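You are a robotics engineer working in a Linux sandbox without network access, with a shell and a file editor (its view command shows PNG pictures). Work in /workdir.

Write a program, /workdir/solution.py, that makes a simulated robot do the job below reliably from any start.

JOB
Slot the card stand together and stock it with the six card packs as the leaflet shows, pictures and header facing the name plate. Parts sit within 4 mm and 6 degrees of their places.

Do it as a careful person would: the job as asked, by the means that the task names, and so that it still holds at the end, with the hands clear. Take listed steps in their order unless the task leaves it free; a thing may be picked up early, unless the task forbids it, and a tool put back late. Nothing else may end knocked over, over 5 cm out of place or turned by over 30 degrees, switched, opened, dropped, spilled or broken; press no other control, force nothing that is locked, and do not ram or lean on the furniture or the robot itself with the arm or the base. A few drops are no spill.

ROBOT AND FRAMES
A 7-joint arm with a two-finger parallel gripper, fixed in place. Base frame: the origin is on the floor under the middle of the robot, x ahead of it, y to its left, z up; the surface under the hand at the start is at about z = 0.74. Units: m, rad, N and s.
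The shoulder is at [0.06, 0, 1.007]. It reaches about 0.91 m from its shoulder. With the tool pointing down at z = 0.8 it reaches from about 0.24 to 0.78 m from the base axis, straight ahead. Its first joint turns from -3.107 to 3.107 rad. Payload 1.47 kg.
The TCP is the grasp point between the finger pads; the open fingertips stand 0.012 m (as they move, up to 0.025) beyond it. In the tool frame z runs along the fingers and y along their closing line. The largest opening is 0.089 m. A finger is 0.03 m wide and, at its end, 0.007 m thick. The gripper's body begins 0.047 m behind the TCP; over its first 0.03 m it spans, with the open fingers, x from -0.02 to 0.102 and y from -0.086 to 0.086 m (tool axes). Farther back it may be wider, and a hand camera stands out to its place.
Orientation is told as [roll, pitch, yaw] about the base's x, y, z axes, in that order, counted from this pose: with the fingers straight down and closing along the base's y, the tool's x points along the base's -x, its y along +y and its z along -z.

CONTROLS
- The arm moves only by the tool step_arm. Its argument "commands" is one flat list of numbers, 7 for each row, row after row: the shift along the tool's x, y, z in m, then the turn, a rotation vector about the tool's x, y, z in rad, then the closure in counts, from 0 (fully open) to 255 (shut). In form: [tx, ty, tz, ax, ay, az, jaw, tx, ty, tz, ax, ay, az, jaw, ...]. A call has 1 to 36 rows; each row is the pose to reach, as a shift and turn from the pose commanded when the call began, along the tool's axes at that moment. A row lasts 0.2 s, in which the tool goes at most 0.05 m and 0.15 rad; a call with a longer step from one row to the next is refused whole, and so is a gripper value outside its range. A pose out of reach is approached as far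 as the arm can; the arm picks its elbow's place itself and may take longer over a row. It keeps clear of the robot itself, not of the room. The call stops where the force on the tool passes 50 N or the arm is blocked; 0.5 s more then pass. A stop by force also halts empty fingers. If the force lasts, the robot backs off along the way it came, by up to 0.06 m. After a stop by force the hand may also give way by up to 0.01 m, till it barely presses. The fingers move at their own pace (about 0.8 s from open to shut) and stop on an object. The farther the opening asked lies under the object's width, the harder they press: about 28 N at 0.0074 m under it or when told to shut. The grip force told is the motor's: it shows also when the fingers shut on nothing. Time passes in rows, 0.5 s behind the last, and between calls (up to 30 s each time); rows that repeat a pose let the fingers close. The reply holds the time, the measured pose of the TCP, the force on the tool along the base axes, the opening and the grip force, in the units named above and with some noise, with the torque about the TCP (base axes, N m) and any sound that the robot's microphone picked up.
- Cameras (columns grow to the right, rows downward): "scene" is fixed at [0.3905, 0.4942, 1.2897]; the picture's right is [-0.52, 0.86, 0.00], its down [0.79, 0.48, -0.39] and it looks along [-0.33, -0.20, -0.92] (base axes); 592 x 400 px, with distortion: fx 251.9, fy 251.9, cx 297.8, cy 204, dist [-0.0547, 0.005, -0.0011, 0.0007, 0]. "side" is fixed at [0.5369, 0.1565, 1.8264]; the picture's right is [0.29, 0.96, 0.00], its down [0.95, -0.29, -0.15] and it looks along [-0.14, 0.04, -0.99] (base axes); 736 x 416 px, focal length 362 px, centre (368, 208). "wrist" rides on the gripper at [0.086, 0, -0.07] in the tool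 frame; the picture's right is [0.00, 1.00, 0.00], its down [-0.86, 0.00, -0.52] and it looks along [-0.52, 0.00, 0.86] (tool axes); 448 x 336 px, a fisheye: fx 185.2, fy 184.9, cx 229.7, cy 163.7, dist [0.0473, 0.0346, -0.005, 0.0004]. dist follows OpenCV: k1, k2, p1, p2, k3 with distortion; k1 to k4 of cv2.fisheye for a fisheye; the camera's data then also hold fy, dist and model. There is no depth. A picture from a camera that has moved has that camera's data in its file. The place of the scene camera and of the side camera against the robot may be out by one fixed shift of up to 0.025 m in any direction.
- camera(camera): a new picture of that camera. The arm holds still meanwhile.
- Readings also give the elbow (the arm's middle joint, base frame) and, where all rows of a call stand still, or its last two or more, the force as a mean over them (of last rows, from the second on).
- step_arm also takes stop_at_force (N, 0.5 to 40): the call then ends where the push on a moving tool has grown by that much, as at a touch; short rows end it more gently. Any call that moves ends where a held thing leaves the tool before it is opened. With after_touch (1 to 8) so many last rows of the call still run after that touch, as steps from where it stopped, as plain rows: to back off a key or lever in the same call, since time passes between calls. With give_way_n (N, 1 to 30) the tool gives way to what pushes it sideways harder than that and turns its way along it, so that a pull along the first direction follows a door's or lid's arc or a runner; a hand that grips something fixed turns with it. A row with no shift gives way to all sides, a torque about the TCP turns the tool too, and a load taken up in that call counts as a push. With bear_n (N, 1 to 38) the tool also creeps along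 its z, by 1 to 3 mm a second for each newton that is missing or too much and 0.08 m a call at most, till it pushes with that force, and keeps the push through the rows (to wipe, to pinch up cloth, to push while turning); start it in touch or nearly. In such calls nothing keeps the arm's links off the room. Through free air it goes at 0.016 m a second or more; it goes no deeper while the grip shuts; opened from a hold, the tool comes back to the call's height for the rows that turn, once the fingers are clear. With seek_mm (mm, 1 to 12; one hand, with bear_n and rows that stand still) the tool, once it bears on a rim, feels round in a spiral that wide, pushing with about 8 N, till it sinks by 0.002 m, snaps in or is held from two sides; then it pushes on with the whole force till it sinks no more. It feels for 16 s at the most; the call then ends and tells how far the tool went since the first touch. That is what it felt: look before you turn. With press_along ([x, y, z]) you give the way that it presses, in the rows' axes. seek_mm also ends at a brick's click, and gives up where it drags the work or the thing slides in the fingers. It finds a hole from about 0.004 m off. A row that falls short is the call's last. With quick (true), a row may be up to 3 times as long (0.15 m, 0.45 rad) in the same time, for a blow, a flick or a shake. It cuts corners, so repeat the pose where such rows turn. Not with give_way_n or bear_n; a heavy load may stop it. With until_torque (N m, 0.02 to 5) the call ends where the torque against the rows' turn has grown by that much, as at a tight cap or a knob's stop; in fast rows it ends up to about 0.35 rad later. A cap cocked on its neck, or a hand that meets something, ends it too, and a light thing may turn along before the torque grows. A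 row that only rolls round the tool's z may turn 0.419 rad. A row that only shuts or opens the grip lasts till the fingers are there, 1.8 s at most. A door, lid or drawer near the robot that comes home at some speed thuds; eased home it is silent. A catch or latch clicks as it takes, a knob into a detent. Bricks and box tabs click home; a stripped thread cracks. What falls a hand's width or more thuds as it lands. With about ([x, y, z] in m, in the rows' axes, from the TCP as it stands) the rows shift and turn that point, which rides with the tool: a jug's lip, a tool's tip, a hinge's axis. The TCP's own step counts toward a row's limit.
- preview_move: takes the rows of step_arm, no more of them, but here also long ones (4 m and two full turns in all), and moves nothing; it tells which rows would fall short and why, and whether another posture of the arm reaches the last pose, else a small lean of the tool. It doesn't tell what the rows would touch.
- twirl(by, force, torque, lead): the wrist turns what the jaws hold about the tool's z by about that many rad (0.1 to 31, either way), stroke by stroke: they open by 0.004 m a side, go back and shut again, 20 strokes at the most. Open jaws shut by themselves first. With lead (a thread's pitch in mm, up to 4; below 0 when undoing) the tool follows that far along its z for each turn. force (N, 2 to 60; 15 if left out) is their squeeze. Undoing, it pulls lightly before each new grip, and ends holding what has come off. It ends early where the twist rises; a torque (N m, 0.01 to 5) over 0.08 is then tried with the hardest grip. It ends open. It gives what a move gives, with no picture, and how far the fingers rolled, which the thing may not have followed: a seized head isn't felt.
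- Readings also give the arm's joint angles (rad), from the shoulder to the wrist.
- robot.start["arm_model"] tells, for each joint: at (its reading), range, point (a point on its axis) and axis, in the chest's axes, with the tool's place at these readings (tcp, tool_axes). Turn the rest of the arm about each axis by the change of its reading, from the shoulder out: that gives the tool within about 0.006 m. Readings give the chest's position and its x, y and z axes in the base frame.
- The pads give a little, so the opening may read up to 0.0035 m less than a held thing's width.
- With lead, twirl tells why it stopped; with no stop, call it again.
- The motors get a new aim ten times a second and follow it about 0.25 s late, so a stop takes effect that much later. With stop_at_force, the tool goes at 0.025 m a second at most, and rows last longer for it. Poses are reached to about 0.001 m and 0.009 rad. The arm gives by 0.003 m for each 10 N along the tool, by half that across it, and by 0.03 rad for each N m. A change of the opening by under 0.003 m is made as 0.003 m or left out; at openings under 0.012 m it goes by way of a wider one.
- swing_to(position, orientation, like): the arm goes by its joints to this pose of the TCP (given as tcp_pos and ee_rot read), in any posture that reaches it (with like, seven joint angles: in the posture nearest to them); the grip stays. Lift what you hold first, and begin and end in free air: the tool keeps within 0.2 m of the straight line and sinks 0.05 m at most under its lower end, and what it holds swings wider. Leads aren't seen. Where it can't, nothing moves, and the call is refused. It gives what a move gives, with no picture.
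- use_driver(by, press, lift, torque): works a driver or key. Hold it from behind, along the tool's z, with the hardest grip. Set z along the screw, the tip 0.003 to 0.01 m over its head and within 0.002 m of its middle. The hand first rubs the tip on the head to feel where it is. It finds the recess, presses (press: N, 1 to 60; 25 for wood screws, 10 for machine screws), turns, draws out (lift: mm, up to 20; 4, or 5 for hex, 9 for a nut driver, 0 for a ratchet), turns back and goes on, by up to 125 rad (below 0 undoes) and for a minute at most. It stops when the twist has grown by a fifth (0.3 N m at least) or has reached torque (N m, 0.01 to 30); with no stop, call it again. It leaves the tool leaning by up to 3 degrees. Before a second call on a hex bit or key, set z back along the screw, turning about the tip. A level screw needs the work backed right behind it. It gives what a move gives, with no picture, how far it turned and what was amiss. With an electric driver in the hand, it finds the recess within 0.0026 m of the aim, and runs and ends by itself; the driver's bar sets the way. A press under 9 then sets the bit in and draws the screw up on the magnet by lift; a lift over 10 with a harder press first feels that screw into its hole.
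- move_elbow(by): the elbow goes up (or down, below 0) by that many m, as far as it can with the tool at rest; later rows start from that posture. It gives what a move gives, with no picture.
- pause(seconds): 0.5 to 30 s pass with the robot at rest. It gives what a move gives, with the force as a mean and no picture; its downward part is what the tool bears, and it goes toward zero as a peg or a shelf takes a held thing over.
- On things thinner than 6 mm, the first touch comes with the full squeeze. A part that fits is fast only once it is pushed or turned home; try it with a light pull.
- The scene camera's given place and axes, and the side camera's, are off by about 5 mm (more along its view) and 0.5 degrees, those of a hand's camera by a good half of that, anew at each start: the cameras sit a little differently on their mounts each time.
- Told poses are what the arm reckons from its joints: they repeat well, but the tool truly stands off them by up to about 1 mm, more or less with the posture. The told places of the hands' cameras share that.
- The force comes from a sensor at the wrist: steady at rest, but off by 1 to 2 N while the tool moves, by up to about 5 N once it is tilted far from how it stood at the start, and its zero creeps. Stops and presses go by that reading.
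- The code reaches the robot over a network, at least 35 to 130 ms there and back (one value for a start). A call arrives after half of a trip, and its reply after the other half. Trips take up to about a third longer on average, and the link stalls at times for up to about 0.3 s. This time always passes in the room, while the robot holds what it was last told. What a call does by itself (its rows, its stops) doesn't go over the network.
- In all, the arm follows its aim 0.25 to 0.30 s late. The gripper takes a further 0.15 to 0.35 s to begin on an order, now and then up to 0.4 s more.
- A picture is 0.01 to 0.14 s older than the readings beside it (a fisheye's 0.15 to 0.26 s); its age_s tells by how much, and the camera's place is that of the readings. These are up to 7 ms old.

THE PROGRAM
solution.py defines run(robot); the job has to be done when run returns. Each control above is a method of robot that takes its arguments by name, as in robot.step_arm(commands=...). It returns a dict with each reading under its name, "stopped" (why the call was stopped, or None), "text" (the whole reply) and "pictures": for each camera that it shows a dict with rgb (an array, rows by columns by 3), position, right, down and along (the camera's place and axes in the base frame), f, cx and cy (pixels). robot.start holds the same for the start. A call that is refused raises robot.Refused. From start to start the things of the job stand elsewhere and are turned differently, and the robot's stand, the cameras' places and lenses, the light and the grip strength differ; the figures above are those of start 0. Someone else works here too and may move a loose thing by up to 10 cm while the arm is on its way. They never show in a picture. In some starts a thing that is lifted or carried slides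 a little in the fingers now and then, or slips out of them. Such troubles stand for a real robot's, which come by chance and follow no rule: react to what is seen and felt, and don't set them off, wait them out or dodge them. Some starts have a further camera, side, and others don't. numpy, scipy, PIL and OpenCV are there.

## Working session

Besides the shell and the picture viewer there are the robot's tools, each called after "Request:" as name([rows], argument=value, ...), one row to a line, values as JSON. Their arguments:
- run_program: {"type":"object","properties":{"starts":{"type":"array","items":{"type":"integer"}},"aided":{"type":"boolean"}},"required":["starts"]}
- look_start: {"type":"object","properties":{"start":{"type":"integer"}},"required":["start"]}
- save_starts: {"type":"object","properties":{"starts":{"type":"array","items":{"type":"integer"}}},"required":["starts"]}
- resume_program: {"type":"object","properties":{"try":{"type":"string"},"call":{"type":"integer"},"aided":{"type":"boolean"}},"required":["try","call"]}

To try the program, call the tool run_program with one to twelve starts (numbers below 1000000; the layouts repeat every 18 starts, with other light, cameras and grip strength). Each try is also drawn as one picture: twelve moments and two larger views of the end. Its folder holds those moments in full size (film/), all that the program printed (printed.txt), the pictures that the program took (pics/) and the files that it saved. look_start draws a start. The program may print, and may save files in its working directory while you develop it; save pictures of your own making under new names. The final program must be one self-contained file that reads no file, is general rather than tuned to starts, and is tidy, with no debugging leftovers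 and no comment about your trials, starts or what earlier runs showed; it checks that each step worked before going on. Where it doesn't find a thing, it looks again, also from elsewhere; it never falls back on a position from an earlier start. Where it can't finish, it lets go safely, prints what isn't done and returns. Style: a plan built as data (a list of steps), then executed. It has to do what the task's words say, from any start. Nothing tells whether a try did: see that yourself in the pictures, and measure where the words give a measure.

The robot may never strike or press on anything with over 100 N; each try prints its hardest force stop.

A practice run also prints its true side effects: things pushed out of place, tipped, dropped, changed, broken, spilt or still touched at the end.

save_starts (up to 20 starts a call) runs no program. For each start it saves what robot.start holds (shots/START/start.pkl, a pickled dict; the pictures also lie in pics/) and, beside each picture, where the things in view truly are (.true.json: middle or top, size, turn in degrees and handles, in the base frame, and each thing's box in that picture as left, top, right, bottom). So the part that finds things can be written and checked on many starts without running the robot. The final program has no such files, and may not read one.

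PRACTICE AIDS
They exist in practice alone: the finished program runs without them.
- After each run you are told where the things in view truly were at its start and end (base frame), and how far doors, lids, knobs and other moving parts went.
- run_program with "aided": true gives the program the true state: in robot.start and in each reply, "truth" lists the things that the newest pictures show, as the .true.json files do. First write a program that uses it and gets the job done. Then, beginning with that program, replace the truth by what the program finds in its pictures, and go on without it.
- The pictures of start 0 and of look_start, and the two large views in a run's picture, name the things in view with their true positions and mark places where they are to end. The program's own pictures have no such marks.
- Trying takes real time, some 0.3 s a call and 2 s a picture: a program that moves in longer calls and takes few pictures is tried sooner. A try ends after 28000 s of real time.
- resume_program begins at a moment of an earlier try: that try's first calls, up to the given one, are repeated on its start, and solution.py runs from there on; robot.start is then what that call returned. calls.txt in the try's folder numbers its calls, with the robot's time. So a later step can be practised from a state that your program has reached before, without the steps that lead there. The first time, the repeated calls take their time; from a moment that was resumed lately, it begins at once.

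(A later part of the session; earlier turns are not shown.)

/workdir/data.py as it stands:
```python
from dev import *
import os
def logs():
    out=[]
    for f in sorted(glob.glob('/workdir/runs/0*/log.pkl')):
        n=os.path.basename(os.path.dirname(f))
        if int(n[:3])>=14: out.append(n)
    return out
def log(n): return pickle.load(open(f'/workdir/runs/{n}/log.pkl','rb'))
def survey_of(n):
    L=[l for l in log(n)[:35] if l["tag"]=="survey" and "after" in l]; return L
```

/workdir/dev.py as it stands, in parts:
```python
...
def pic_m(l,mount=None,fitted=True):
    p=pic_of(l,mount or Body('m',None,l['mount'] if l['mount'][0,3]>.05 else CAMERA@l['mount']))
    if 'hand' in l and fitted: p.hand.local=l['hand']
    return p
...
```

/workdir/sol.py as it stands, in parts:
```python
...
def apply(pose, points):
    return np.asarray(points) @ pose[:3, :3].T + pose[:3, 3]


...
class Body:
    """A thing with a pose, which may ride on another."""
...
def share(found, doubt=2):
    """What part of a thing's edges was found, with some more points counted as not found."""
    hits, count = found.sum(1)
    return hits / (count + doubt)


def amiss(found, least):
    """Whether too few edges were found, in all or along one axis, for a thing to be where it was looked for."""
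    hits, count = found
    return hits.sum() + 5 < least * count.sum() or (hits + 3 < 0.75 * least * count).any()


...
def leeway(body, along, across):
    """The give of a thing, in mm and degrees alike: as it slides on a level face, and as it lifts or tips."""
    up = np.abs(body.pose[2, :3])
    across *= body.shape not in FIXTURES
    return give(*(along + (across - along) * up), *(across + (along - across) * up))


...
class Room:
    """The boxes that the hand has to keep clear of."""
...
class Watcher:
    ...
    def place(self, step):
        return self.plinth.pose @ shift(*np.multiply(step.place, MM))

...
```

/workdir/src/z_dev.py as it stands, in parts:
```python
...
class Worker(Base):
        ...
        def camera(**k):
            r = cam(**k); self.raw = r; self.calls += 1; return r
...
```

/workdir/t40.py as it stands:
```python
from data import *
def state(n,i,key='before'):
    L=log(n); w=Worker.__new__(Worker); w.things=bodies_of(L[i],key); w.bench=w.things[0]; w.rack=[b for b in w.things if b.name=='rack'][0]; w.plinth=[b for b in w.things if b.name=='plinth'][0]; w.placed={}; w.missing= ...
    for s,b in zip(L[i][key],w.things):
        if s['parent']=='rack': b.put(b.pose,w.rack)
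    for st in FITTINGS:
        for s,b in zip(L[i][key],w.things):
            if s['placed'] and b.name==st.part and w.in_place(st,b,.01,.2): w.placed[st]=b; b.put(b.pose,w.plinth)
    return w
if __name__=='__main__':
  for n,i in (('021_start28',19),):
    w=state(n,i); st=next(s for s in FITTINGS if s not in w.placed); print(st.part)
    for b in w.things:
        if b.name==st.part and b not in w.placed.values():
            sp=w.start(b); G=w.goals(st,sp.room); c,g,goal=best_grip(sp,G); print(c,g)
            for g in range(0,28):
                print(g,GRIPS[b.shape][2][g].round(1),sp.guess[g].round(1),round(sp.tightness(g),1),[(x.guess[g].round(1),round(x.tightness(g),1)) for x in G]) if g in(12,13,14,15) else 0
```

Request:
resume_program(try="035_start109", call=120, aided=true)

```text
start 109: the program ran to its end; ended at 270 s after 2 calls; force stops 0; side effects: stand rail4 is still touched; picture: runs/037_start109/film.png
truly, at the start (base frame, m): stand plinth middle [0.249, 0.343, 0.755], turned -141.0 degrees; stepped side middle [0.088, 0.597, 0.824], turned -131.0 degrees; stepped side middle [0.129, 0.644, 0.824], turned -131.0 degrees; low rail middle [-0.002, 0.494, 0.771], turned -41.0 degrees; tall rail middle [0.027, 0.528, 0.788], turned -41.0 degrees; tall rail middle [0.057, 0.562, 0.788], turned -41.0 degrees; header panel middle [0.162, 0.682, 0.814], turned -41.0 degrees; divided shelf middle [0.514, 0.302, 0.772], turned -38.0 degrees; strawberry card pack middle [0.371, 0.253, 0.784], turned -38.0 degrees; strawberry card pack middle [0.448, 0.076, 0.784], turned 82.0 degrees; divided shelf middle [0.588, 0.32, 0.772], turned -46.0 degrees; sunflower card pack middle [0.474, 0.241, 0.784], turned -125.0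 degrees; sunflower card pack middle [0.34, 0.178, 0.784], turned -13.0 degrees; divided shelf middle [0.349, 0.566, 0.772], turned -40.0 degrees; rose card pack middle [0.536, 0.172, 0.784], turned 120.0 degrees; rose card pack middle [0.612, 0.392, 0.784], turned 148.0 degrees
truly, at the end (base frame, m): stand plinth middle [0.249, 0.343, 0.755], turned -141.0 degrees; stepped side middle [0.313, 0.395, 0.825], turned -141.0 degrees; stepped side middle [0.187, 0.293, 0.825], turned -141.0 degrees; low rail middle [0.216, 0.384, 0.786], turned 39.0 degrees; tall rail middle [0.239, 0.357, 0.803], turned 39.0 degrees; tall rail middle [0.261, 0.331, 0.837], turned 39.0 degrees; header panel middle [0.283, 0.304, 0.898], turned -141.0 degrees; divided shelf middle [0.514, 0.302, 0.772], turned -38.0 degrees; strawberry card pack middle [0.371, 0.253, 0.784], turned -38.0 degrees; strawberry card pack middle [0.448, 0.076, 0.784], turned 82.0 degrees; divided shelf middle [0.588, 0.32, 0.772], turned -46.0 degrees; sunflower card pack middle [0.474, 0.241, 0.784], turned -125.0 degrees; sunflower card pack middle [0.34, 0.178, 0.784], turned -13.0 degrees; divided shelf middle [0.349, 0.566, 0.772], turned -40.0 degrees; rose card pack middle [0.536, 0.172, 0.784], turned 120.0 degrees; rose card pack middle [0.612, 0.392, 0.784], turned 148.0 degrees
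{'t': 268.8, 'tcp_pos': [0.2835, 0.3038, 0.9818], 'ee_rot': [-0.002, -0.004, -2.463], 'ft_force': [-0.8, -0.2, 0.5], 'wrist_torque': [-0.04, -0.06, 0.01], 'width': 0.0048, 'joint angles': [0.841, -0.319, 0.084, 2.321, 0.031, 1.143, 0.229]}
{'name': 'stand plinth', 'centre': [0.249, 0.343, 0.755], 'size': [0.21, 0.15, 0.018], 'yaw': -141.0, 'tilt': 0, 'foot_top_z': [0.746, 0.764]}
{'name': 'stepped side', 'centre': [0.313, 0.395, 0.825], 'size': [0.012, 0.13, 0.144], 'yaw': -141.0, 'tilt': 1, 'foot_top_z': [0.752, 0.897]}
{'name': 'stepped side', 'centre': [0.187, 0.293, 0.825], 'size': [0.012, 0.13, 0.144], 'yaw': -141.0, 'tilt': 1, 'foot_top_z': [0.752, 0.897]}
{'name': 'low rail', 'centre': [0.216, 0.384, 0.786], 'size': [0.196, 0.005, 0.038], 'yaw': 39.0, 'tilt': 0, 'foot_top_z': [0.767, 0.805]}
{'name': 'tall rail', 'centre': [0.238, 0.357, 0.803], 'size': [0.196, 0.005, 0.072], 'yaw': 39.0, 'tilt': 0, 'foot_top_z': [0.767, 0.839]}
{'name': 'tall rail', 'centre': [0.261, 0.331, 0.837], 'size': [0.196, 0.005, 0.072], 'yaw': 39.0, 'tilt': 0, 'foot_top_z': [0.801, 0.873]}
{'name': 'header panel', 'centre': [0.283, 0.304, 0.898], 'size': [0.196, 0.005, 0.125], 'yaw': -141.0, 'tilt': 0, 'foot_top_z': [0.835, 0.96]}
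t: 269.9
tcp_pos: [0.2836, 0.3038, 0.9818]
ee_rot: [-0.002, -0.004, -2.463]
ft_force: [-0.8, -0.2, 0.5]
mean force: [-0.76, -0.25, 0.42]
wrist_torque: [-0.06, -0.04, 0.01]
width: 0.0048
grip_force: 26.8
joint angles: [0.843, -0.319, 0.084, 2.32, 0.031, 1.143, 0.229]
elbow: [0.0291, -0.0289, 1.302]
chest position: [-0.0, -0.0, 1.0071]
chest axes: [[1.0, 0.0, 0.0], [0.0, 1.0, 0.0], [0.0, 0.0, 1.0]]
```

```bash
cd /workdir; cat src/f_grips.py src/g_arm.py; cat > solution.py <<'E'
def run(robot):
    s=robot.start
    r=robot.camera(camera='wrist'); r2=robot.pause(seconds=.5)
    print(r2['tcp_pos'],r2['width'],[t for t in r.get('truth') or [] if 'header' in t['name']])
E
```

```text
# ---------------------------------------------------------------- grips

PAD = np.array([(x, 0, z) for x in np.arange(-14.5, 15) for z in np.arange(-29.5, 0)]) * MM
STAND_OFF = shift(z=-0.045)


def fingertips(axis, anchor, tilt, side):
    """The frame of fingertips at an anchor that close along an axis and lean about it."""
    closing = np.eye(3)[axis]
    along = turn(closing, tilt * DEG)[:3, :3] @ (-Z if axis < 2 else -Y)
    return frame(np.array([np.cross(side * closing, along), side * closing, along]).T, np.multiply(anchor, MM))


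def grips(boxes, axis, anchor, tilts, depths, offsets=(0,), cost=0.0, copies=(np.eye(4),)):
    """Grips that close on boxes along an axis, leaning about that axis, with the tips a depth past an anchor.

    A grip is the tool's pose in the thing's frame, the width between the pads and a cost, which
    grows as the pads touch less of the boxes.
    """
    width, found = 2 * boxes[0, 1, axis], []
    for tilt, side, depth, offset in itertools.product(tilts, (1, -1), depths, offsets):
        tips = fingertips(axis, anchor, tilt, side) @ shift(offset * MM, 0, depth * MM)
        touching = PAD[within(boxes, apply(tips, PAD))]
        if len(touching) >= 45 and touching.std(0).sum() > 6 * MM:
            weakness = 25 / np.sqrt(len(touching)) + abs(offset) / 20
            found += [(copy @ tips @ shift(z=-fingertip(width)), width, cost + weakness) for copy in copies]
    return found


def rim_grips(boxes, axis):
    """Grips on the faces of a board from all round its rim, for a part that has fallen."""
    middle, found = np.average(boxes[:, 0], axis=0, weights=boxes[:, 1].prod(1)), []
    for tilt, offset in itertools.product(range(0, 360, 15), range(-80, 81, 20)):
        ray = apply(fingertips(axis, middle / MM, tilt, 1), (offset * X + np.outer(np.arange(-120, 120), Z)) * MM)
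        for rim in ray[within(boxes, ray)][:1]:
            found += grips(boxes, axis, rim / MM, (tilt,), (18,), cost=2 + np.linalg.norm(rim - middle) / 0.06)
    return found


def edge_grips(axis, anchor, width, down, depth=2):
    """Grips on the edges of a panel that lies flat. A corner of each pad comes down a depth past the anchor."""
    closing, found = np.eye(3)[axis], []
    for tilt, side in itertools.product((-55, -45, -35, -26, -12, 0, 12, 26, 35, 45, 55), (1, -1)):
        along = turn(closing, tilt * DEG)[:3, :3] @ down
        across = np.cross(side * closing, along)
        tips = frame(np.array([across, side * closing, along]).T,
                     (anchor + depth * down - 15.5 * across * np.sign(round(across @ down, 3))) * MM)
        found.append((tips @ shift(z=-fingertip(width * MM)), width * MM, 5))
    return found


def panel_grips(shape, height):
    found = grips(shape.boxes, 1, (0, 0, height), range(-30, 31, 10), (14, 19)) + rim_grips(shape.boxes, 1)
    found += grips(shape.boxes, 1, (0, 0, height), (0,), (10,), cost=1)
    for x, down in itertools.product((-45, -15, 15, 45), (Y, -Y)):
        found += edge_grips(2, (x, 0, height / 2), height, down) if height * MM < FULL_OPENING else []
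    return found


def side_grips(shape, inward):
    board = shape.boxes[shape.boxes[:, 0, 0] == 0]
    found = grips(board, 0, (0, 19, 110), (-10, 0, 10), (18,)) + rim_grips(board, 0)
    for (y, height), down in itertools.product(((-9, 76), (-26, 76), (-43, 42)), (X, -X)):
        found += edge_grips(2, (0, y, height / 2), height, down)
    for (middle, half), axis in itertools.product(shape.boxes[shape.boxes[:, 0, 0] != 0] / MM, (1, 2)):
        found += edge_grips(axis, middle, 2 * half[axis], -inward * X, 1.7)
    return found


TILTS = (-62, -55, -45, -35, -25, -15, 0, 15, 25, 35, 45, 55, 62)
GRIPS = {
    LEFT_SIDE: side_grips(LEFT_SIDE, 1),
    RIGHT_SIDE: side_grips(RIGHT_SIDE, -1),
    LOW_RAIL: panel_grips(LOW_RAIL, 38),
    TALL_RAIL: panel_grips(TALL_RAIL, 72),
    HEADER: panel_grips(HEADER, 125),
    SHELF: (grips(SHELF.boxes[1:], 0, (0, 0, 53), TILTS, (4, 9, 15, 25), (-12, -6, 0, 6, 12))
            + grips(SHELF.boxes[1:], 0, (0, 0, 30), (-120, -90, -60, -45, 45, 60, 90, 120), (0, 8), cost=1)
            + grips(SHELF.boxes[1:], 1, (0, 0, 45), TILTS, (4, 10, 20), (-10, 0, 10))
            + rim_grips(SHELF.boxes, 1) + rim_grips(SHELF.boxes[:1], 2)),
    PACK: (grips(PACK.boxes, 0, (0, 0, 38), TILTS, (7, 12, 20), (-10, -5, 0, 5, 10), copies=QUARTERS)
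           + grips(PACK.boxes, 0, (0, 0, 0), (-135, -120, -105, -90, -75, -60, -45, 45, 60, 75, 90, 105, 120, 135),
                   (-4, 0, 6), cost=1, copies=QUARTERS[:2])
           + grips(PACK.boxes, 1, (0, 0, 38), TILTS, (15, 28), (-15, 0, 15), copies=QUARTERS)),
}
GRIPS = {shape: [np.array(column) for column in zip(*rows)] for shape, rows in GRIPS.items()}


def opening(width, tight=False):
    """How wide the fingers open to take a thing of this width, or to let it go in a tight place."""
    return min(FULL_OPENING, width + (0.004 if tight and width > 0.012 else 0.012 if tight else 0.016))


class Spot:
    """A pose where a thing rests or is to rest, and what each grip costs there.

    way lists the offsets, in the base frame, by which the thing comes down to it;
    back is the side from which the camera sees little of it.
    """

    def __init__(self, room, shape, pose, way=(0.03 * Z,), taking=False, back=np.zeros(3)):
        self.room, self.shape, self.pose, self.way, self.taking = room, shape, pose, way, taking
        self.itself = Room([Body("", shape, pose)])
        self.tools = pose @ GRIPS[shape][0]
        passes = np.array([self.tools, shift(*way[0]) @ self.tools, self.tools @ STAND_OFF])
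        self.guess = strain(passes).max(0) + np.maximum(self.tools[:, :3, 0] @ back, 0)
        self.face_down = shape is PACK and pose[2, 1] > 0.7
        self.known = {}

    def cost(self, grip):
        if grip not in self.known:
            self.known[grip] = self.guess[grip] + self.tightness(grip)
        return self.known[grip]

    def tightness(self, grip):
        """What it costs that the hand has little room here; infinite if it has none."""
        tool, width = self.tools[grip], GRIPS[self.shape][1][grip]
        hand = hand_boxes(opening(width) if self.taking else max(width, opening(0.005, True)))
        if self.itself.gap(tool, hand_boxes(opening(width, True))) < 1.5 * MM:
            return np.inf
        least = np.inf
        for pose in [tool, *line(tool, tool @ STAND_OFF, 0.016), *(shift(*offset) @ tool for offset in self.way)]:
            least = min(least, self.room.gap(pose, hand, 0.008))
            if least < (1.5 if self.taking else 0.4) * MM:
                return np.inf
        if min(self.room.arm_gap(tool), self.room.arm_gap(tool @ STAND_OFF)) < 0.003:
            return np.inf
        return 3 * (1 - least / 0.008) ** 2


def best_grip(start, goals):
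    """The cheapest grip that suits a spot and one of the goals: its cost, its number and that goal."""
    guesses = GRIPS[start.shape][2] + start.guess + np.array([goal.guess for goal in goals])
    best = (np.inf, None, None)
    for k, grip in zip(*np.unravel_index(np.argsort(guesses, axis=None), guesses.shape)):
        if guesses[k, grip] >= best[0]:
            break
        if np.isfinite(start.cost(grip)):
            cost = GRIPS[start.shape][2][grip] + start.cost(grip) + goals[k].cost(grip)
            if cost < best[0]:
                best = (cost, grip, goals[k])
    return best


def mat_stops(room, shape, bench):
    """Free places on the mat to set a thing down for a new grip: a spot to put it on and one to take it from."""
    probe = np.array([box((-25, 25), (-25, 25), (12, 100))])
    places = [bench @ shift(x, y) for x in np.arange(-0.34, 0.35, 0.015) for y in np.arange(-0.24, 0.15, 0.015)]
    loose = Room([body for body in room.bodies if body.shape is not BENCH])

    def merit(place):
        off = abs(radius_of(place) - 0.56)
        return loose.gap(place, probe, 0.06) - 0.35 * max(0, off - 0.08) - 0.01 * off - 0.06 * room.hazard(place[:3, 3])

    def free(pose):
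        return room.over_mat(apply(pose, shape.points[::20]), 0.005) and loose.gap(pose, shape.boxes) > 0.015

    places, stops = sorted(places, key=merit, reverse=True)[:350], []
    for rest, yaw in itertools.product(RESTS[shape], range(0, 360, 30)):
        chosen = []
        for pose in (place @ turn(Z, yaw * DEG) @ rest for place in places):
            if all(np.linalg.norm((pose - other)[:3, 3]) > 0.07 for other in chosen) and free(pose):
                chosen.append(pose)
            if len(chosen) == 6:
                break
        stops += [(Spot(room, shape, pose), Spot(room, shape, pose, taking=True)) for pose in chosen]
    for put, _ in stops:
        put.guess += 3 * room.hazard(put.pose[:3, 3])
    return stops


def fixture_stops(room, shape, fixture):
    """The same on top of the plinth, or for a panel in the free slots of the rack, upright or on its end."""
    others = Room([body for body in room.bodies if body is not fixture])
    if fixture.shape is PLINTH:
        seats = [flat(x, 0, 0, yaw * DEG) @ rest
                 for x in (-0.03, 0.03) for yaw in range(0, 360, 20) for rest in RESTS[shape]]
    else:
        seats = [shift(*slot[:3, 3]) @ flip @ stance
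                 for _, slot in RACK_SLOTS for flip in FLIPS for stance in STANCES.get(shape, ())]
    return [(Spot(room, shape, pose, (0.022 * Z,)), Spot(room, shape, pose, taking=True))
            for pose in (fixture.pose @ seat for seat in seats) if others.gap(pose, shape.boxes) > 0.005]


def plan_grip(start, goals, stops, direct=True):
    """The first grip and goal of the cheapest way to one of the goals, with as few stopovers as will do.

    A pack that lies face down has to show its picture first.
    """
    best = best_grip(start, goals) if direct and not start.face_down else (np.inf, None, None)
    if best[0] < 7.5:
        return best[1:]
    stops, onward = stops(), {goal: 0.0 for goal in goals}
    for further in range(4):
        last, onward = onward, {}
        for put, take in stops:
            if put not in last and (further or not put.face_down):
                cost, _, goal = best_grip(take, list(last))
                if goal:
                    onward[put] = last[goal] + cost + 2 * apart(put.pose, goal.pose)[0]
        ways = [(cost + onward[put] + 2 * apart(start.pose, put.pose)[0], grip, put)
                for put in onward for cost, grip, _ in [best_grip(start, [put])]]
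        best = min([best, *ways], key=lambda way: way[0])
        if best[2] or not onward:
            break
    return best[1:]


def pushes(room, body):
    """Pushes that slide a part into the open, best first: its new spot, and where the shut fingers begin and end."""
    boxes, hand, itself = body.shape.boxes, hand_boxes(0.004), Room([body])
    middle, height = apply(body.pose, body.shape.points.mean(0)), max(lowest(body.pose, boxes), MAT) + 2.5 * MM
    tools = [turn(Z, yaw * DEG) @ turn(Y, lean * DEG) @ turn(Z, spin * DEG) @ DOWN
             for lean in (0, 15, 30) for yaw in range(0, 360, 30) for spin in range(0, 360 if lean else 1, 90)]
    tools = sorted((shift(*middle[:2], height - lowest(tool, hand)) @ tool for tool in tools), key=strain)

    def slides(way):
        gaps = [room.gap(shift(*way * part + 0.003 * Z) @ body.pose, boxes, 0.002) for part in np.linspace(0, 1, 8)]
        return room.over_mat(middle + way, 0.06) and min(gaps) > gaps[0] - MM

    def free(tool):
        return np.isfinite(strain(tool)) and min(room.gap(tool, hand, 0.003), room.arm_gap(tool)) > 2 * MM

    ways = filter(slides, (far * turn(Z, yaw * DEG)[:3, 0] for far in (0.05, 0.1) for yaw in range(0, 360, 20)))
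    spots = [Spot(room, body.shape, shift(*way) @ body.pose, taking=True) for way in ways]
    for spot in sorted(spots, key=lambda spot: best_grip(spot, [spot])[0]):
        way = (spot.pose - body.pose)[:3, 3]
        for tool in tools if best_grip(spot, [spot])[2] else ():
            behind = (shift(*-far * unit(way)) @ tool for far in np.arange(0, 0.4, 0.004))
            first = next(pose for pose in behind if itself.gap(pose, hand) > 0.006)
            last = shift(*way + 0.008 * unit(way)) @ first
            if all(map(free, [shift(z=0.04) @ first, first, *line(first, last)])):
                yield spot, first, last
                break


# ---------------------------------------------------------------- the arm

class Arm:
    """Moves the tool and keeps track of where it was told to be (aim) and where it is (tool)."""

    def __init__(self, robot):
        self.robot, self.reading = robot, robot.start
        self.jaw, self.holding, self.correction = 0.0, None, np.eye(4)
        self.aim = self.tool

    @property
    def told(self):
        return frame(Rotation.from_euler("xyz", self.reading["ee_rot"]).as_matrix(), self.reading["tcp_pos"]) @ DOWN

    @property
    def tool(self):
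        return self.correction @ self.told

    @property
    def width(self):
        return self.reading["width"]

    @property
    def spin(self):
        """The wrist's spin as in to_polar, but counted on past half a turn where the last joint is."""
        joint = -self.reading["joint angles"][6]
        return joint + wrap(to_polar(self.aim)[5] - joint)

    def correct(self, tool):
        """Takes note of where the tool truly is."""
        self.aim = tool @ inverse(self.tool) @ self.aim
        self.correction = tool @ inverse(self.told)

    def call(self, control, **arguments):
        try:
            return getattr(self.robot, control)(**arguments)
        except self.robot.Refused as refusal:
            raise Trouble(f"the robot refused: {refusal}") from refusal

    def send(self, poses, **options):
        """One call. Gives why it stopped, or None."""
        back = inverse(self.aim)
        rows = [float(value) for pose in poses for value in (*untwist(back @ pose), self.jaw)]
        self.reading = self.call("step_arm", commands=rows, **options)
        distance, angle = apart(self.tool, poses[-1])
        stopped = self.reading["stopped"] or ("it fell short" if distance > 0.005 or angle > 0.04 else None)
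        if not stopped:
            self.aim = poses[-1]
        elif "stop_at_force" in options:
            way = untwist(back @ poses[-1])
            self.aim = self.aim @ twist(way * ((back @ self.tool)[:3, 3] @ way[:3]) / (way[:3] @ way[:3]))
        if stopped and ("stop_at_force" not in options or apart(self.aim, self.tool)[0] > 0.003):
            self.aim = self.tool
        gone = "left the tool" in (stopped or "")
        if self.holding and (gone or self.width < max(self.holding - 0.002, self.holding / 2)):
            self.holding = None
            raise Trouble("the part slipped out of the fingers")
        return stopped

    def follow(self, poses, speed):
        """Goes through the poses, easing in and out, at most at this speed in m/s."""
        poses = [self.aim, *poses]
        steps = [untwist(inverse(a) @ b) for a, b in zip(poses, poses[1:])]
        marks = np.cumsum([0] + [max(np.linalg.norm(s[:3]), 0.2 * np.linalg.norm(s[3:]), 1e-6) for s in steps])
        stride, at, k, rows = 0.0, 0.0, 0, []
        while at < marks[-1]:
            stride = min(0.2 * speed, 0.028, stride + 0.006, 0.003 + np.sqrt(0.01 * (marks[-1] - at)))
            at = min(at + stride, marks[-1])
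            k = min(np.searchsorted(marks, at, "right"), len(steps)) - 1
            rows.append(poses[k] @ twist(steps[k] * (at - marks[k]) / (marks[k + 1] - marks[k])))
        rows.append(poses[-1])
        for first in range(0, len(rows), 36):
            stopped = self.send(rows[first:first + 36])
            if stopped:
                raise Trouble(f"a move stopped: {stopped}")
        self.aim = self.aim @ twist(0.3 * untwist(inverse(self.aim) @ self.tool))

    def move(self, pose, speed=0.06):
        self.follow([pose], speed)

    def feel(self, pose, force, speed=0.025):
        """Goes straight to the pose unless it meets this force; tells whether it did."""
        poses = line(self.aim, pose, 0.2 * speed)
        return any(self.send(poses[first:first + 36], stop_at_force=force) for first in range(0, len(poses), 36))

    def open_to(self, width):
        self.jaw, self.holding = float(np.clip(255 * (1 - width / FULL_OPENING), 0, 255)), None
        self.send([self.aim] * 2)

    def raise_elbow(self):
        if abs(self.reading["joint angles"][2]) > 0.5:
            self.reading = self.call("move_elbow", by=0.3)

    def unwind(self):
        """Swings back into the plain posture, high above the bench, if the shoulder has wound itself up."""
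        if abs(self.reading["joint angles"][2]) > 1.4:
            polar, spin = to_polar(self.aim), np.clip(self.spin, -2.5, 2.5)
            self.follow(arch_over(self.aim, self.aim, 1.1, self.spin)[0] or [self.aim], 0.14)
            pose = from_polar((0.45, polar[1], 1.12, 0, 0, spin))
            angles = Rotation.from_matrix((pose @ DOWN)[:3, :3]).as_euler("xyz")
            self.reading = self.call("swing_to", position=pose[:3, 3].tolist(), orientation=angles.tolist(),
                                     like=[float(polar[1]), -0.1, 0, 1.7, 0, 1.5, float(-spin)])
            self.correction, self.aim = np.eye(4), pose

    def look(self, mount):
        return Picture(self.call("camera", camera="wrist")["pictures"]["wrist"], mount, self.width)
```

Request:
resume_program(try="035_start109", call=116, aided=true)

```text
start 109: the program ran to its end; ended at 257 s after 2 calls; force stops 0; side effects: stand rail4 is still touched; picture: runs/038_start109/film.png
truly, at the start (base frame, m): stand plinth middle [0.249, 0.343, 0.755], turned -141.0 degrees; stepped side middle [0.088, 0.597, 0.824], turned -131.0 degrees; stepped side middle [0.129, 0.644, 0.824], turned -131.0 degrees; low rail middle [-0.002, 0.494, 0.771], turned -41.0 degrees; tall rail middle [0.027, 0.528, 0.788], turned -41.0 degrees; tall rail middle [0.057, 0.562, 0.788], turned -41.0 degrees; header panel middle [0.162, 0.682, 0.814], turned -41.0 degrees; divided shelf middle [0.514, 0.302, 0.772], turned -38.0 degrees; strawberry card pack middle [0.371, 0.253, 0.784], turned -38.0 degrees; strawberry card pack middle [0.448, 0.076, 0.784], turned 82.0 degrees; divided shelf middle [0.588, 0.32, 0.772], turned -46.0 degrees; sunflower card pack middle [0.474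, 0.241, 0.784], turned -125.0 degrees; sunflower card pack middle [0.34, 0.178, 0.784], turned -13.0 degrees; divided shelf middle [0.349, 0.566, 0.772], turned -40.0 degrees; rose card pack middle [0.536, 0.172, 0.784], turned 120.0 degrees; rose card pack middle [0.612, 0.392, 0.784], turned 148.0 degrees
truly, at the end (base frame, m): stand plinth middle [0.249, 0.343, 0.755], turned -141.0 degrees; stepped side middle [0.312, 0.395, 0.825], turned -141.0 degrees; stepped side middle [0.186, 0.293, 0.825], turned -141.0 degrees; low rail middle [0.216, 0.384, 0.786], turned 39.0 degrees; tall rail middle [0.238, 0.357, 0.803], turned 39.0 degrees; tall rail middle [0.26, 0.33, 0.837], turned 39.0 degrees; header panel middle [0.162, 0.683, 0.817], turned -41.0 degrees; divided shelf middle [0.514, 0.302, 0.772], turned -38.0 degrees; strawberry card pack middle [0.371, 0.253, 0.784], turned -38.0 degrees; strawberry card pack middle [0.448, 0.076, 0.784], turned 82.0 degrees; divided shelf middle [0.588, 0.32, 0.772], turned -46.0 degrees; sunflower card pack middle [0.474, 0.241, 0.784], turned -125.0 degrees; sunflower card pack middle [0.34, 0.178, 0.784], turned -13.0 degrees; divided shelf middle [0.349, 0.566, 0.772], turned -40.0 degrees; rose card pack middle [0.536, 0.172, 0.784], turned 120.0 degrees; rose card pack middle [0.612, 0.392, 0.784], turned 148.0 degrees
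[0.1628, 0.6834, 0.9005] 0.0048 [{'name': 'header panel', 'centre': [0.162, 0.683, 0.817], 'size': [0.196, 0.005, 0.125], 'yaw': -41.0, 'tilt': 0, 'foot_top_z': [0.755, 0.88]}]
```

Request:
resume_program(try="035_start109", call=117, aided=true)

```text
start 109: the program ran to its end; ended at 265 s after 2 calls; force stops 0; side effects: stand rail4 is still touched; picture: runs/039_start109/film.png
truly, at the start (base frame, m): stand plinth middle [0.249, 0.343, 0.755], turned -141.0 degrees; stepped side middle [0.088, 0.597, 0.824], turned -131.0 degrees; stepped side middle [0.129, 0.644, 0.824], turned -131.0 degrees; low rail middle [-0.002, 0.494, 0.771], turned -41.0 degrees; tall rail middle [0.027, 0.528, 0.788], turned -41.0 degrees; tall rail middle [0.057, 0.562, 0.788], turned -41.0 degrees; header panel middle [0.162, 0.682, 0.814], turned -41.0 degrees; divided shelf middle [0.514, 0.302, 0.772], turned -38.0 degrees; strawberry card pack middle [0.371, 0.253, 0.784], turned -38.0 degrees; strawberry card pack middle [0.448, 0.076, 0.784], turned 82.0 degrees; divided shelf middle [0.588, 0.32, 0.772], turned -46.0 degrees; sunflower card pack middle [0.474, 0.241, 0.784], turned -125.0 degrees; sunflower card pack middle [0.34, 0.178, 0.784], turned -13.0 degrees; divided shelf middle [0.349, 0.566, 0.772], turned -40.0 degrees; rose card pack middle [0.536, 0.172, 0.784], turned 120.0 degrees; rose card pack middle [0.612, 0.392, 0.784], turned 148.0 degrees
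truly, at the end (base frame, m): stand plinth middle [0.249, 0.343, 0.755], turned -141.0 degrees; stepped side middle [0.312, 0.395, 0.825], turned -141.0 degrees; stepped side middle [0.186, 0.292, 0.825], turned -141.0 degrees; low rail middle [0.216, 0.384, 0.786], turned 39.0 degrees; tall rail middle [0.238, 0.357, 0.803], turned 39.0 degrees; tall rail middle [0.26, 0.33, 0.837], turned 39.0 degrees; header panel middle [0.281, 0.304, 0.954], turned -141.0 degrees; divided shelf middle [0.514, 0.302, 0.772], turned -38.0 degrees; strawberry card pack middle [0.371, 0.253, 0.784], turned -38.0 degrees; strawberry card pack middle [0.448, 0.076, 0.784], turned 82.0 degrees; divided shelf middle [0.588, 0.32, 0.772], turned -46.0 degrees; sunflower card pack middle [0.474, 0.241, 0.784], turned -125.0 degrees; sunflower card pack middle [0.34, 0.178, 0.784], turned -13.0 degrees; divided shelf middle [0.349, 0.566, 0.772], turned -40.0 degrees; rose card pack middle [0.536, 0.172, 0.784], turned 120.0 degrees; rose card pack middle [0.612, 0.392, 0.784], turned 148.0 degrees
[0.2805, 0.3042, 1.0383] 0.0048 [{'name': 'header panel', 'centre': [0.281, 0.304, 0.954], 'size': [0.196, 0.005, 0.125], 'yaw': -141.0, 'tilt': 0, 'foot_top_z': [0.891, 1.017]}]
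```

```bash
cd /workdir; cat > t68.py <<'E'
from t40 import *
rows=[]
for n in logs():
    if int(n[:3])<20: continue
    try: L=log(n)
    except Exception: continue
    i=0
    while i<len(L):
        if L[i]['tag']!='take_stock': i+=1; continue
        j=i
        while j<len(L) and L[j]['tag']=='take_stock': j+=1
        try: w=state(n,i)
        except Exception as e: i=j; continue
        if any(s.part=='header' for s in w.placed):
            tr=[t for l in L[i:j] for t in (l['truth'] or []) if 'shelf' in t['name']]
            for jj in sorted({min(i+3,j),min(i+7,j)}):
                P=[pic_m(L[k]) for k in range(i,jj)]
                for st in FITTINGS:
                    if st.part!='shelf' or any(s.place[1]==st.place[1] and 'pack' in s.part for s in w.placed): continue
                    pl=w.place(st); there=any(np.linalg.norm(np.array(t['centre'])-apply(pl,0.0265*Z))<.006 and t['tilt']<6 for t in tr)
                    B=[b for b in w.things if b is not w.placed.get(st)]
                    body=Body('shelf',SHELF,pl); fam=[body]
                    for size in (4,1.5): found=sum(fit(P,fam,B+fam,{body:leeway(body,size,.5*size)}).values())
                    if found[1].sum()<20: continue
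                    cw=found[0,1:].sum()/(found[1,1:].sum()+10)
                    print(n,i,jj-i,st.place[1],'THERE' if there else 'empty',f'cw {cw:.2f} sh {share(found,20):.2f}',found.astype(int).tolist(),'amiss' if amiss(found,.6) else '',f'gap {Room(B).gap(body.pose,body.shape.boxes)*1e3:.1f}',flush=True)
        i=j
E
timeout 560 python t68.py > o1.txt; grep THERE o1.txt | sort -k7 -n | cut -c1-130 | head -40; echo; grep empty o1.txt | sort -k7 -n -r | cut -c1-130| head -12; wc -l o1.txt
```

```text
025_start57 114 3 -35 THERE cw 0.33 sh 0.40 [[17, 7, 0], [29, 8, 3]]  gap -8.0
020_start17 83 3 -35 THERE cw 0.41 sh 0.57 [[24, 4, 5], [26, 5, 7]]  gap -2.0
025_start55 47 3 0 THERE cw 0.41 sh 0.40 [[14, 4, 11], [26, 4, 23]]  gap -6.8
036_start109 204 7 35 THERE cw 0.41 sh 0.42 [[8, 0, 14], [8, 0, 24]]  gap -0.8
036_start109 105 7 35 THERE cw 0.42 sh 0.40 [[6, 0, 14], [7, 0, 23]]  gap -1.0
025_start57 118 7 0 THERE cw 0.45 sh 0.45 [[9, 1, 9], [10, 2, 10]]  gap -7.5
025_start63 77 3 -35 THERE cw 0.45 sh 0.55 [[52, 17, 12], [74, 25, 29]]  gap -11.1
036_start109 138 3 35 THERE cw 0.46 sh 0.35 [[1, 0, 13], [2, 0, 18]]  gap -1.7
029_start78 66 3 0 THERE cw 0.47 sh 0.74 [[76, 11, 8], [79, 18, 12]]  gap -1.4
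029_start74 61 3 -35 THERE cw 0.48 sh 0.42 [[7, 3, 12], [12, 6, 15]]  gap -1.2
021_start24 66 3 0 THERE cw 0.50 sh 0.34 [[0, 4, 14], [7, 5, 21]] amiss gap -7.0
029_start74 61 3 0 THERE cw 0.50 sh 0.53 [[14, 2, 11], [15, 2, 14]]  gap -1.6
030_start74 87 3 -35 THERE cw 0.50 sh 0.69 [[58, 19, 4], [62, 28, 8]]  gap -1.1
028_start65 1 3 -35 THERE cw 0.52 sh 0.70 [[49, 15, 7], [50, 16, 16]]  gap -1.6
021_start31 41 3 35 THERE cw 0.53 sh 0.53 [[18, 26, 10], [24, 45, 13]]  gap -1.9
030_start74 75 3 -35 THERE cw 0.53 sh 0.59 [[21, 7, 10], [22, 7, 15]]  gap -0.9
021_start21 70 3 -35 THERE cw 0.54 sh 0.42 [[4, 1, 12], [6, 1, 13]]  gap -1.2
025_start65 107 3 0 THERE cw 0.54 sh 0.69 [[37, 7, 7], [38, 8, 8]]  gap -2.1
025_start65 95 3 0 THERE cw 0.54 sh 0.57 [[16, 6, 9], [16, 7, 11]]  gap -1.3
025_start65 95 3 35 THERE cw 0.55 sh 0.61 [[27, 3, 14], [31, 4, 17]]  gap -5.5
036_start109 138 7 35 THERE cw 0.55 sh 0.50 [[6, 0, 21], [6, 0, 28]]  gap -1.3
020_start17 83 3 0 THERE cw 0.56 sh 0.53 [[13, 3, 12], [16, 4, 13]]  gap -2.1
021_start21 70 3 0 THERE cw 0.56 sh 0.49 [[7, 1, 13], [8, 1, 14]]  gap -2.0
025_start59 59 3 35 THERE cw 0.58 sh 0.43 [[1, 10, 8], [3, 11, 10]]  gap -4.7
025_start65 70 3 -35 THERE cw 0.58 sh 0.46 [[1, 18, 3], [2, 21, 5]]  gap -2.0
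025_start65 85 3 0 THERE cw 0.58 sh 0.45 [[4, 4, 11], [6, 4, 12]]  gap -2.4
025_start65 95 3 -35 THERE cw 0.58 sh 0.65 [[29, 12, 9], [31, 14, 12]]  gap -1.8
029_start79 47 7 0 THERE cw 0.58 sh 0.58 [[14, 0, 21], [14, 0, 26]]  gap -1.7
025_start60 90 3 0 THERE cw 0.61 sh 0.68 [[52, 18, 10], [62, 22, 14]]  gap -1.9
020_start4 40 3 35 THERE cw 0.62 sh 0.54 [[3, 31, 3], [3, 41, 4]]  gap -0.9
025_start63 77 3 0 THERE cw 0.62 sh 0.56 [[5, 21, 9], [5, 27, 11]]  gap -2.0
025_start65 100 3 -35 THERE cw 0.62 sh 0.64 [[23, 20, 5], [25, 20, 10]]  gap -1.7
025_start66 67 3 35 THERE cw 0.62 sh 0.49 [[35, 26, 14], [78, 37, 17]]  gap -3.6
029_start74 94 3 -35 THERE cw 0.63 sh 0.72 [[55, 19, 7], [61, 23, 8]]  gap -2.0
030_start80 50 3 35 THERE cw 0.63 sh 0.55 [[5, 4, 22], [5, 5, 26]]  gap -1.4
024_start40 51 3 35 THERE cw 0.64 sh 0.50 [[2, 0, 18], [2, 0, 18]]  gap -1.5
025_start55 47 3 35 THERE cw 0.64 sh 0.50 [[2, 0, 18], [2, 0, 18]]  gap -3.5
025_start65 107 3 -35 THERE cw 0.64 sh 0.79 [[60, 6, 12], [61, 6, 12]]  gap -1.7
021_start23 62 3 35 THERE cw 0.65 sh 0.70 [[62, 27, 20], [73, 36, 26]]  gap -1.6
025_start63 96 3 -35 THERE cw 0.65 sh 0.64 [[20, 20, 4], [22, 22, 5]]  gap -1.8

025_start65 45 3 0 empty cw 0.57 sh 0.54 [[13, 17, 8], [16, 24, 10]]  gap -3.4
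020_start4 40 3 0 empty cw 0.51 sh 0.64 [[59, 21, 9], [69, 39, 10]]  gap -5.5
029_start79 47 7 -35 empty cw 0.49 sh 0.60 [[30, 5, 16], [32, 5, 28]]  gap -2.7
021_start24 61 3 -35 empty cw 0.47 sh 0.46 [[20, 2, 15], [35, 4, 22]]  gap -9.6
030_start80 46 3 -35 empty cw 0.45 sh 0.52 [[49, 15, 14], [74, 22, 33]]  gap -4.7
025_start69 37 3 -35 empty cw 0.45 sh 0.60 [[54, 17, 10], [66, 31, 19]]  gap -2.0
025_start65 60 3 -35 empty cw 0.44 sh 0.56 [[43, 26, 11], [50, 51, 23]]  gap -12.7
025_start59 49 3 -35 empty cw 0.44 sh 0.35 [[2, 25, 6], [13, 47, 14]] amiss gap -4.4
036_start109 39 7 -35 empty cw 0.43 sh 0.59 [[60, 36, 10], [64, 75, 21]]  gap -2.9
025_start65 45 3 -35 empty cw 0.42 sh 0.55 [[19, 10, 0], [19, 14, 0]]  gap -7.9
025_start63 40 3 0 empty cw 0.42 sh 0.61 [[51, 16, 9], [56, 37, 12]]  gap -3.7
036_start109 39 3 0 empty cw 0.41 sh 0.65 [[69, 17, 8], [73, 38, 13]]  gap -4.7
195 o1.txt
```

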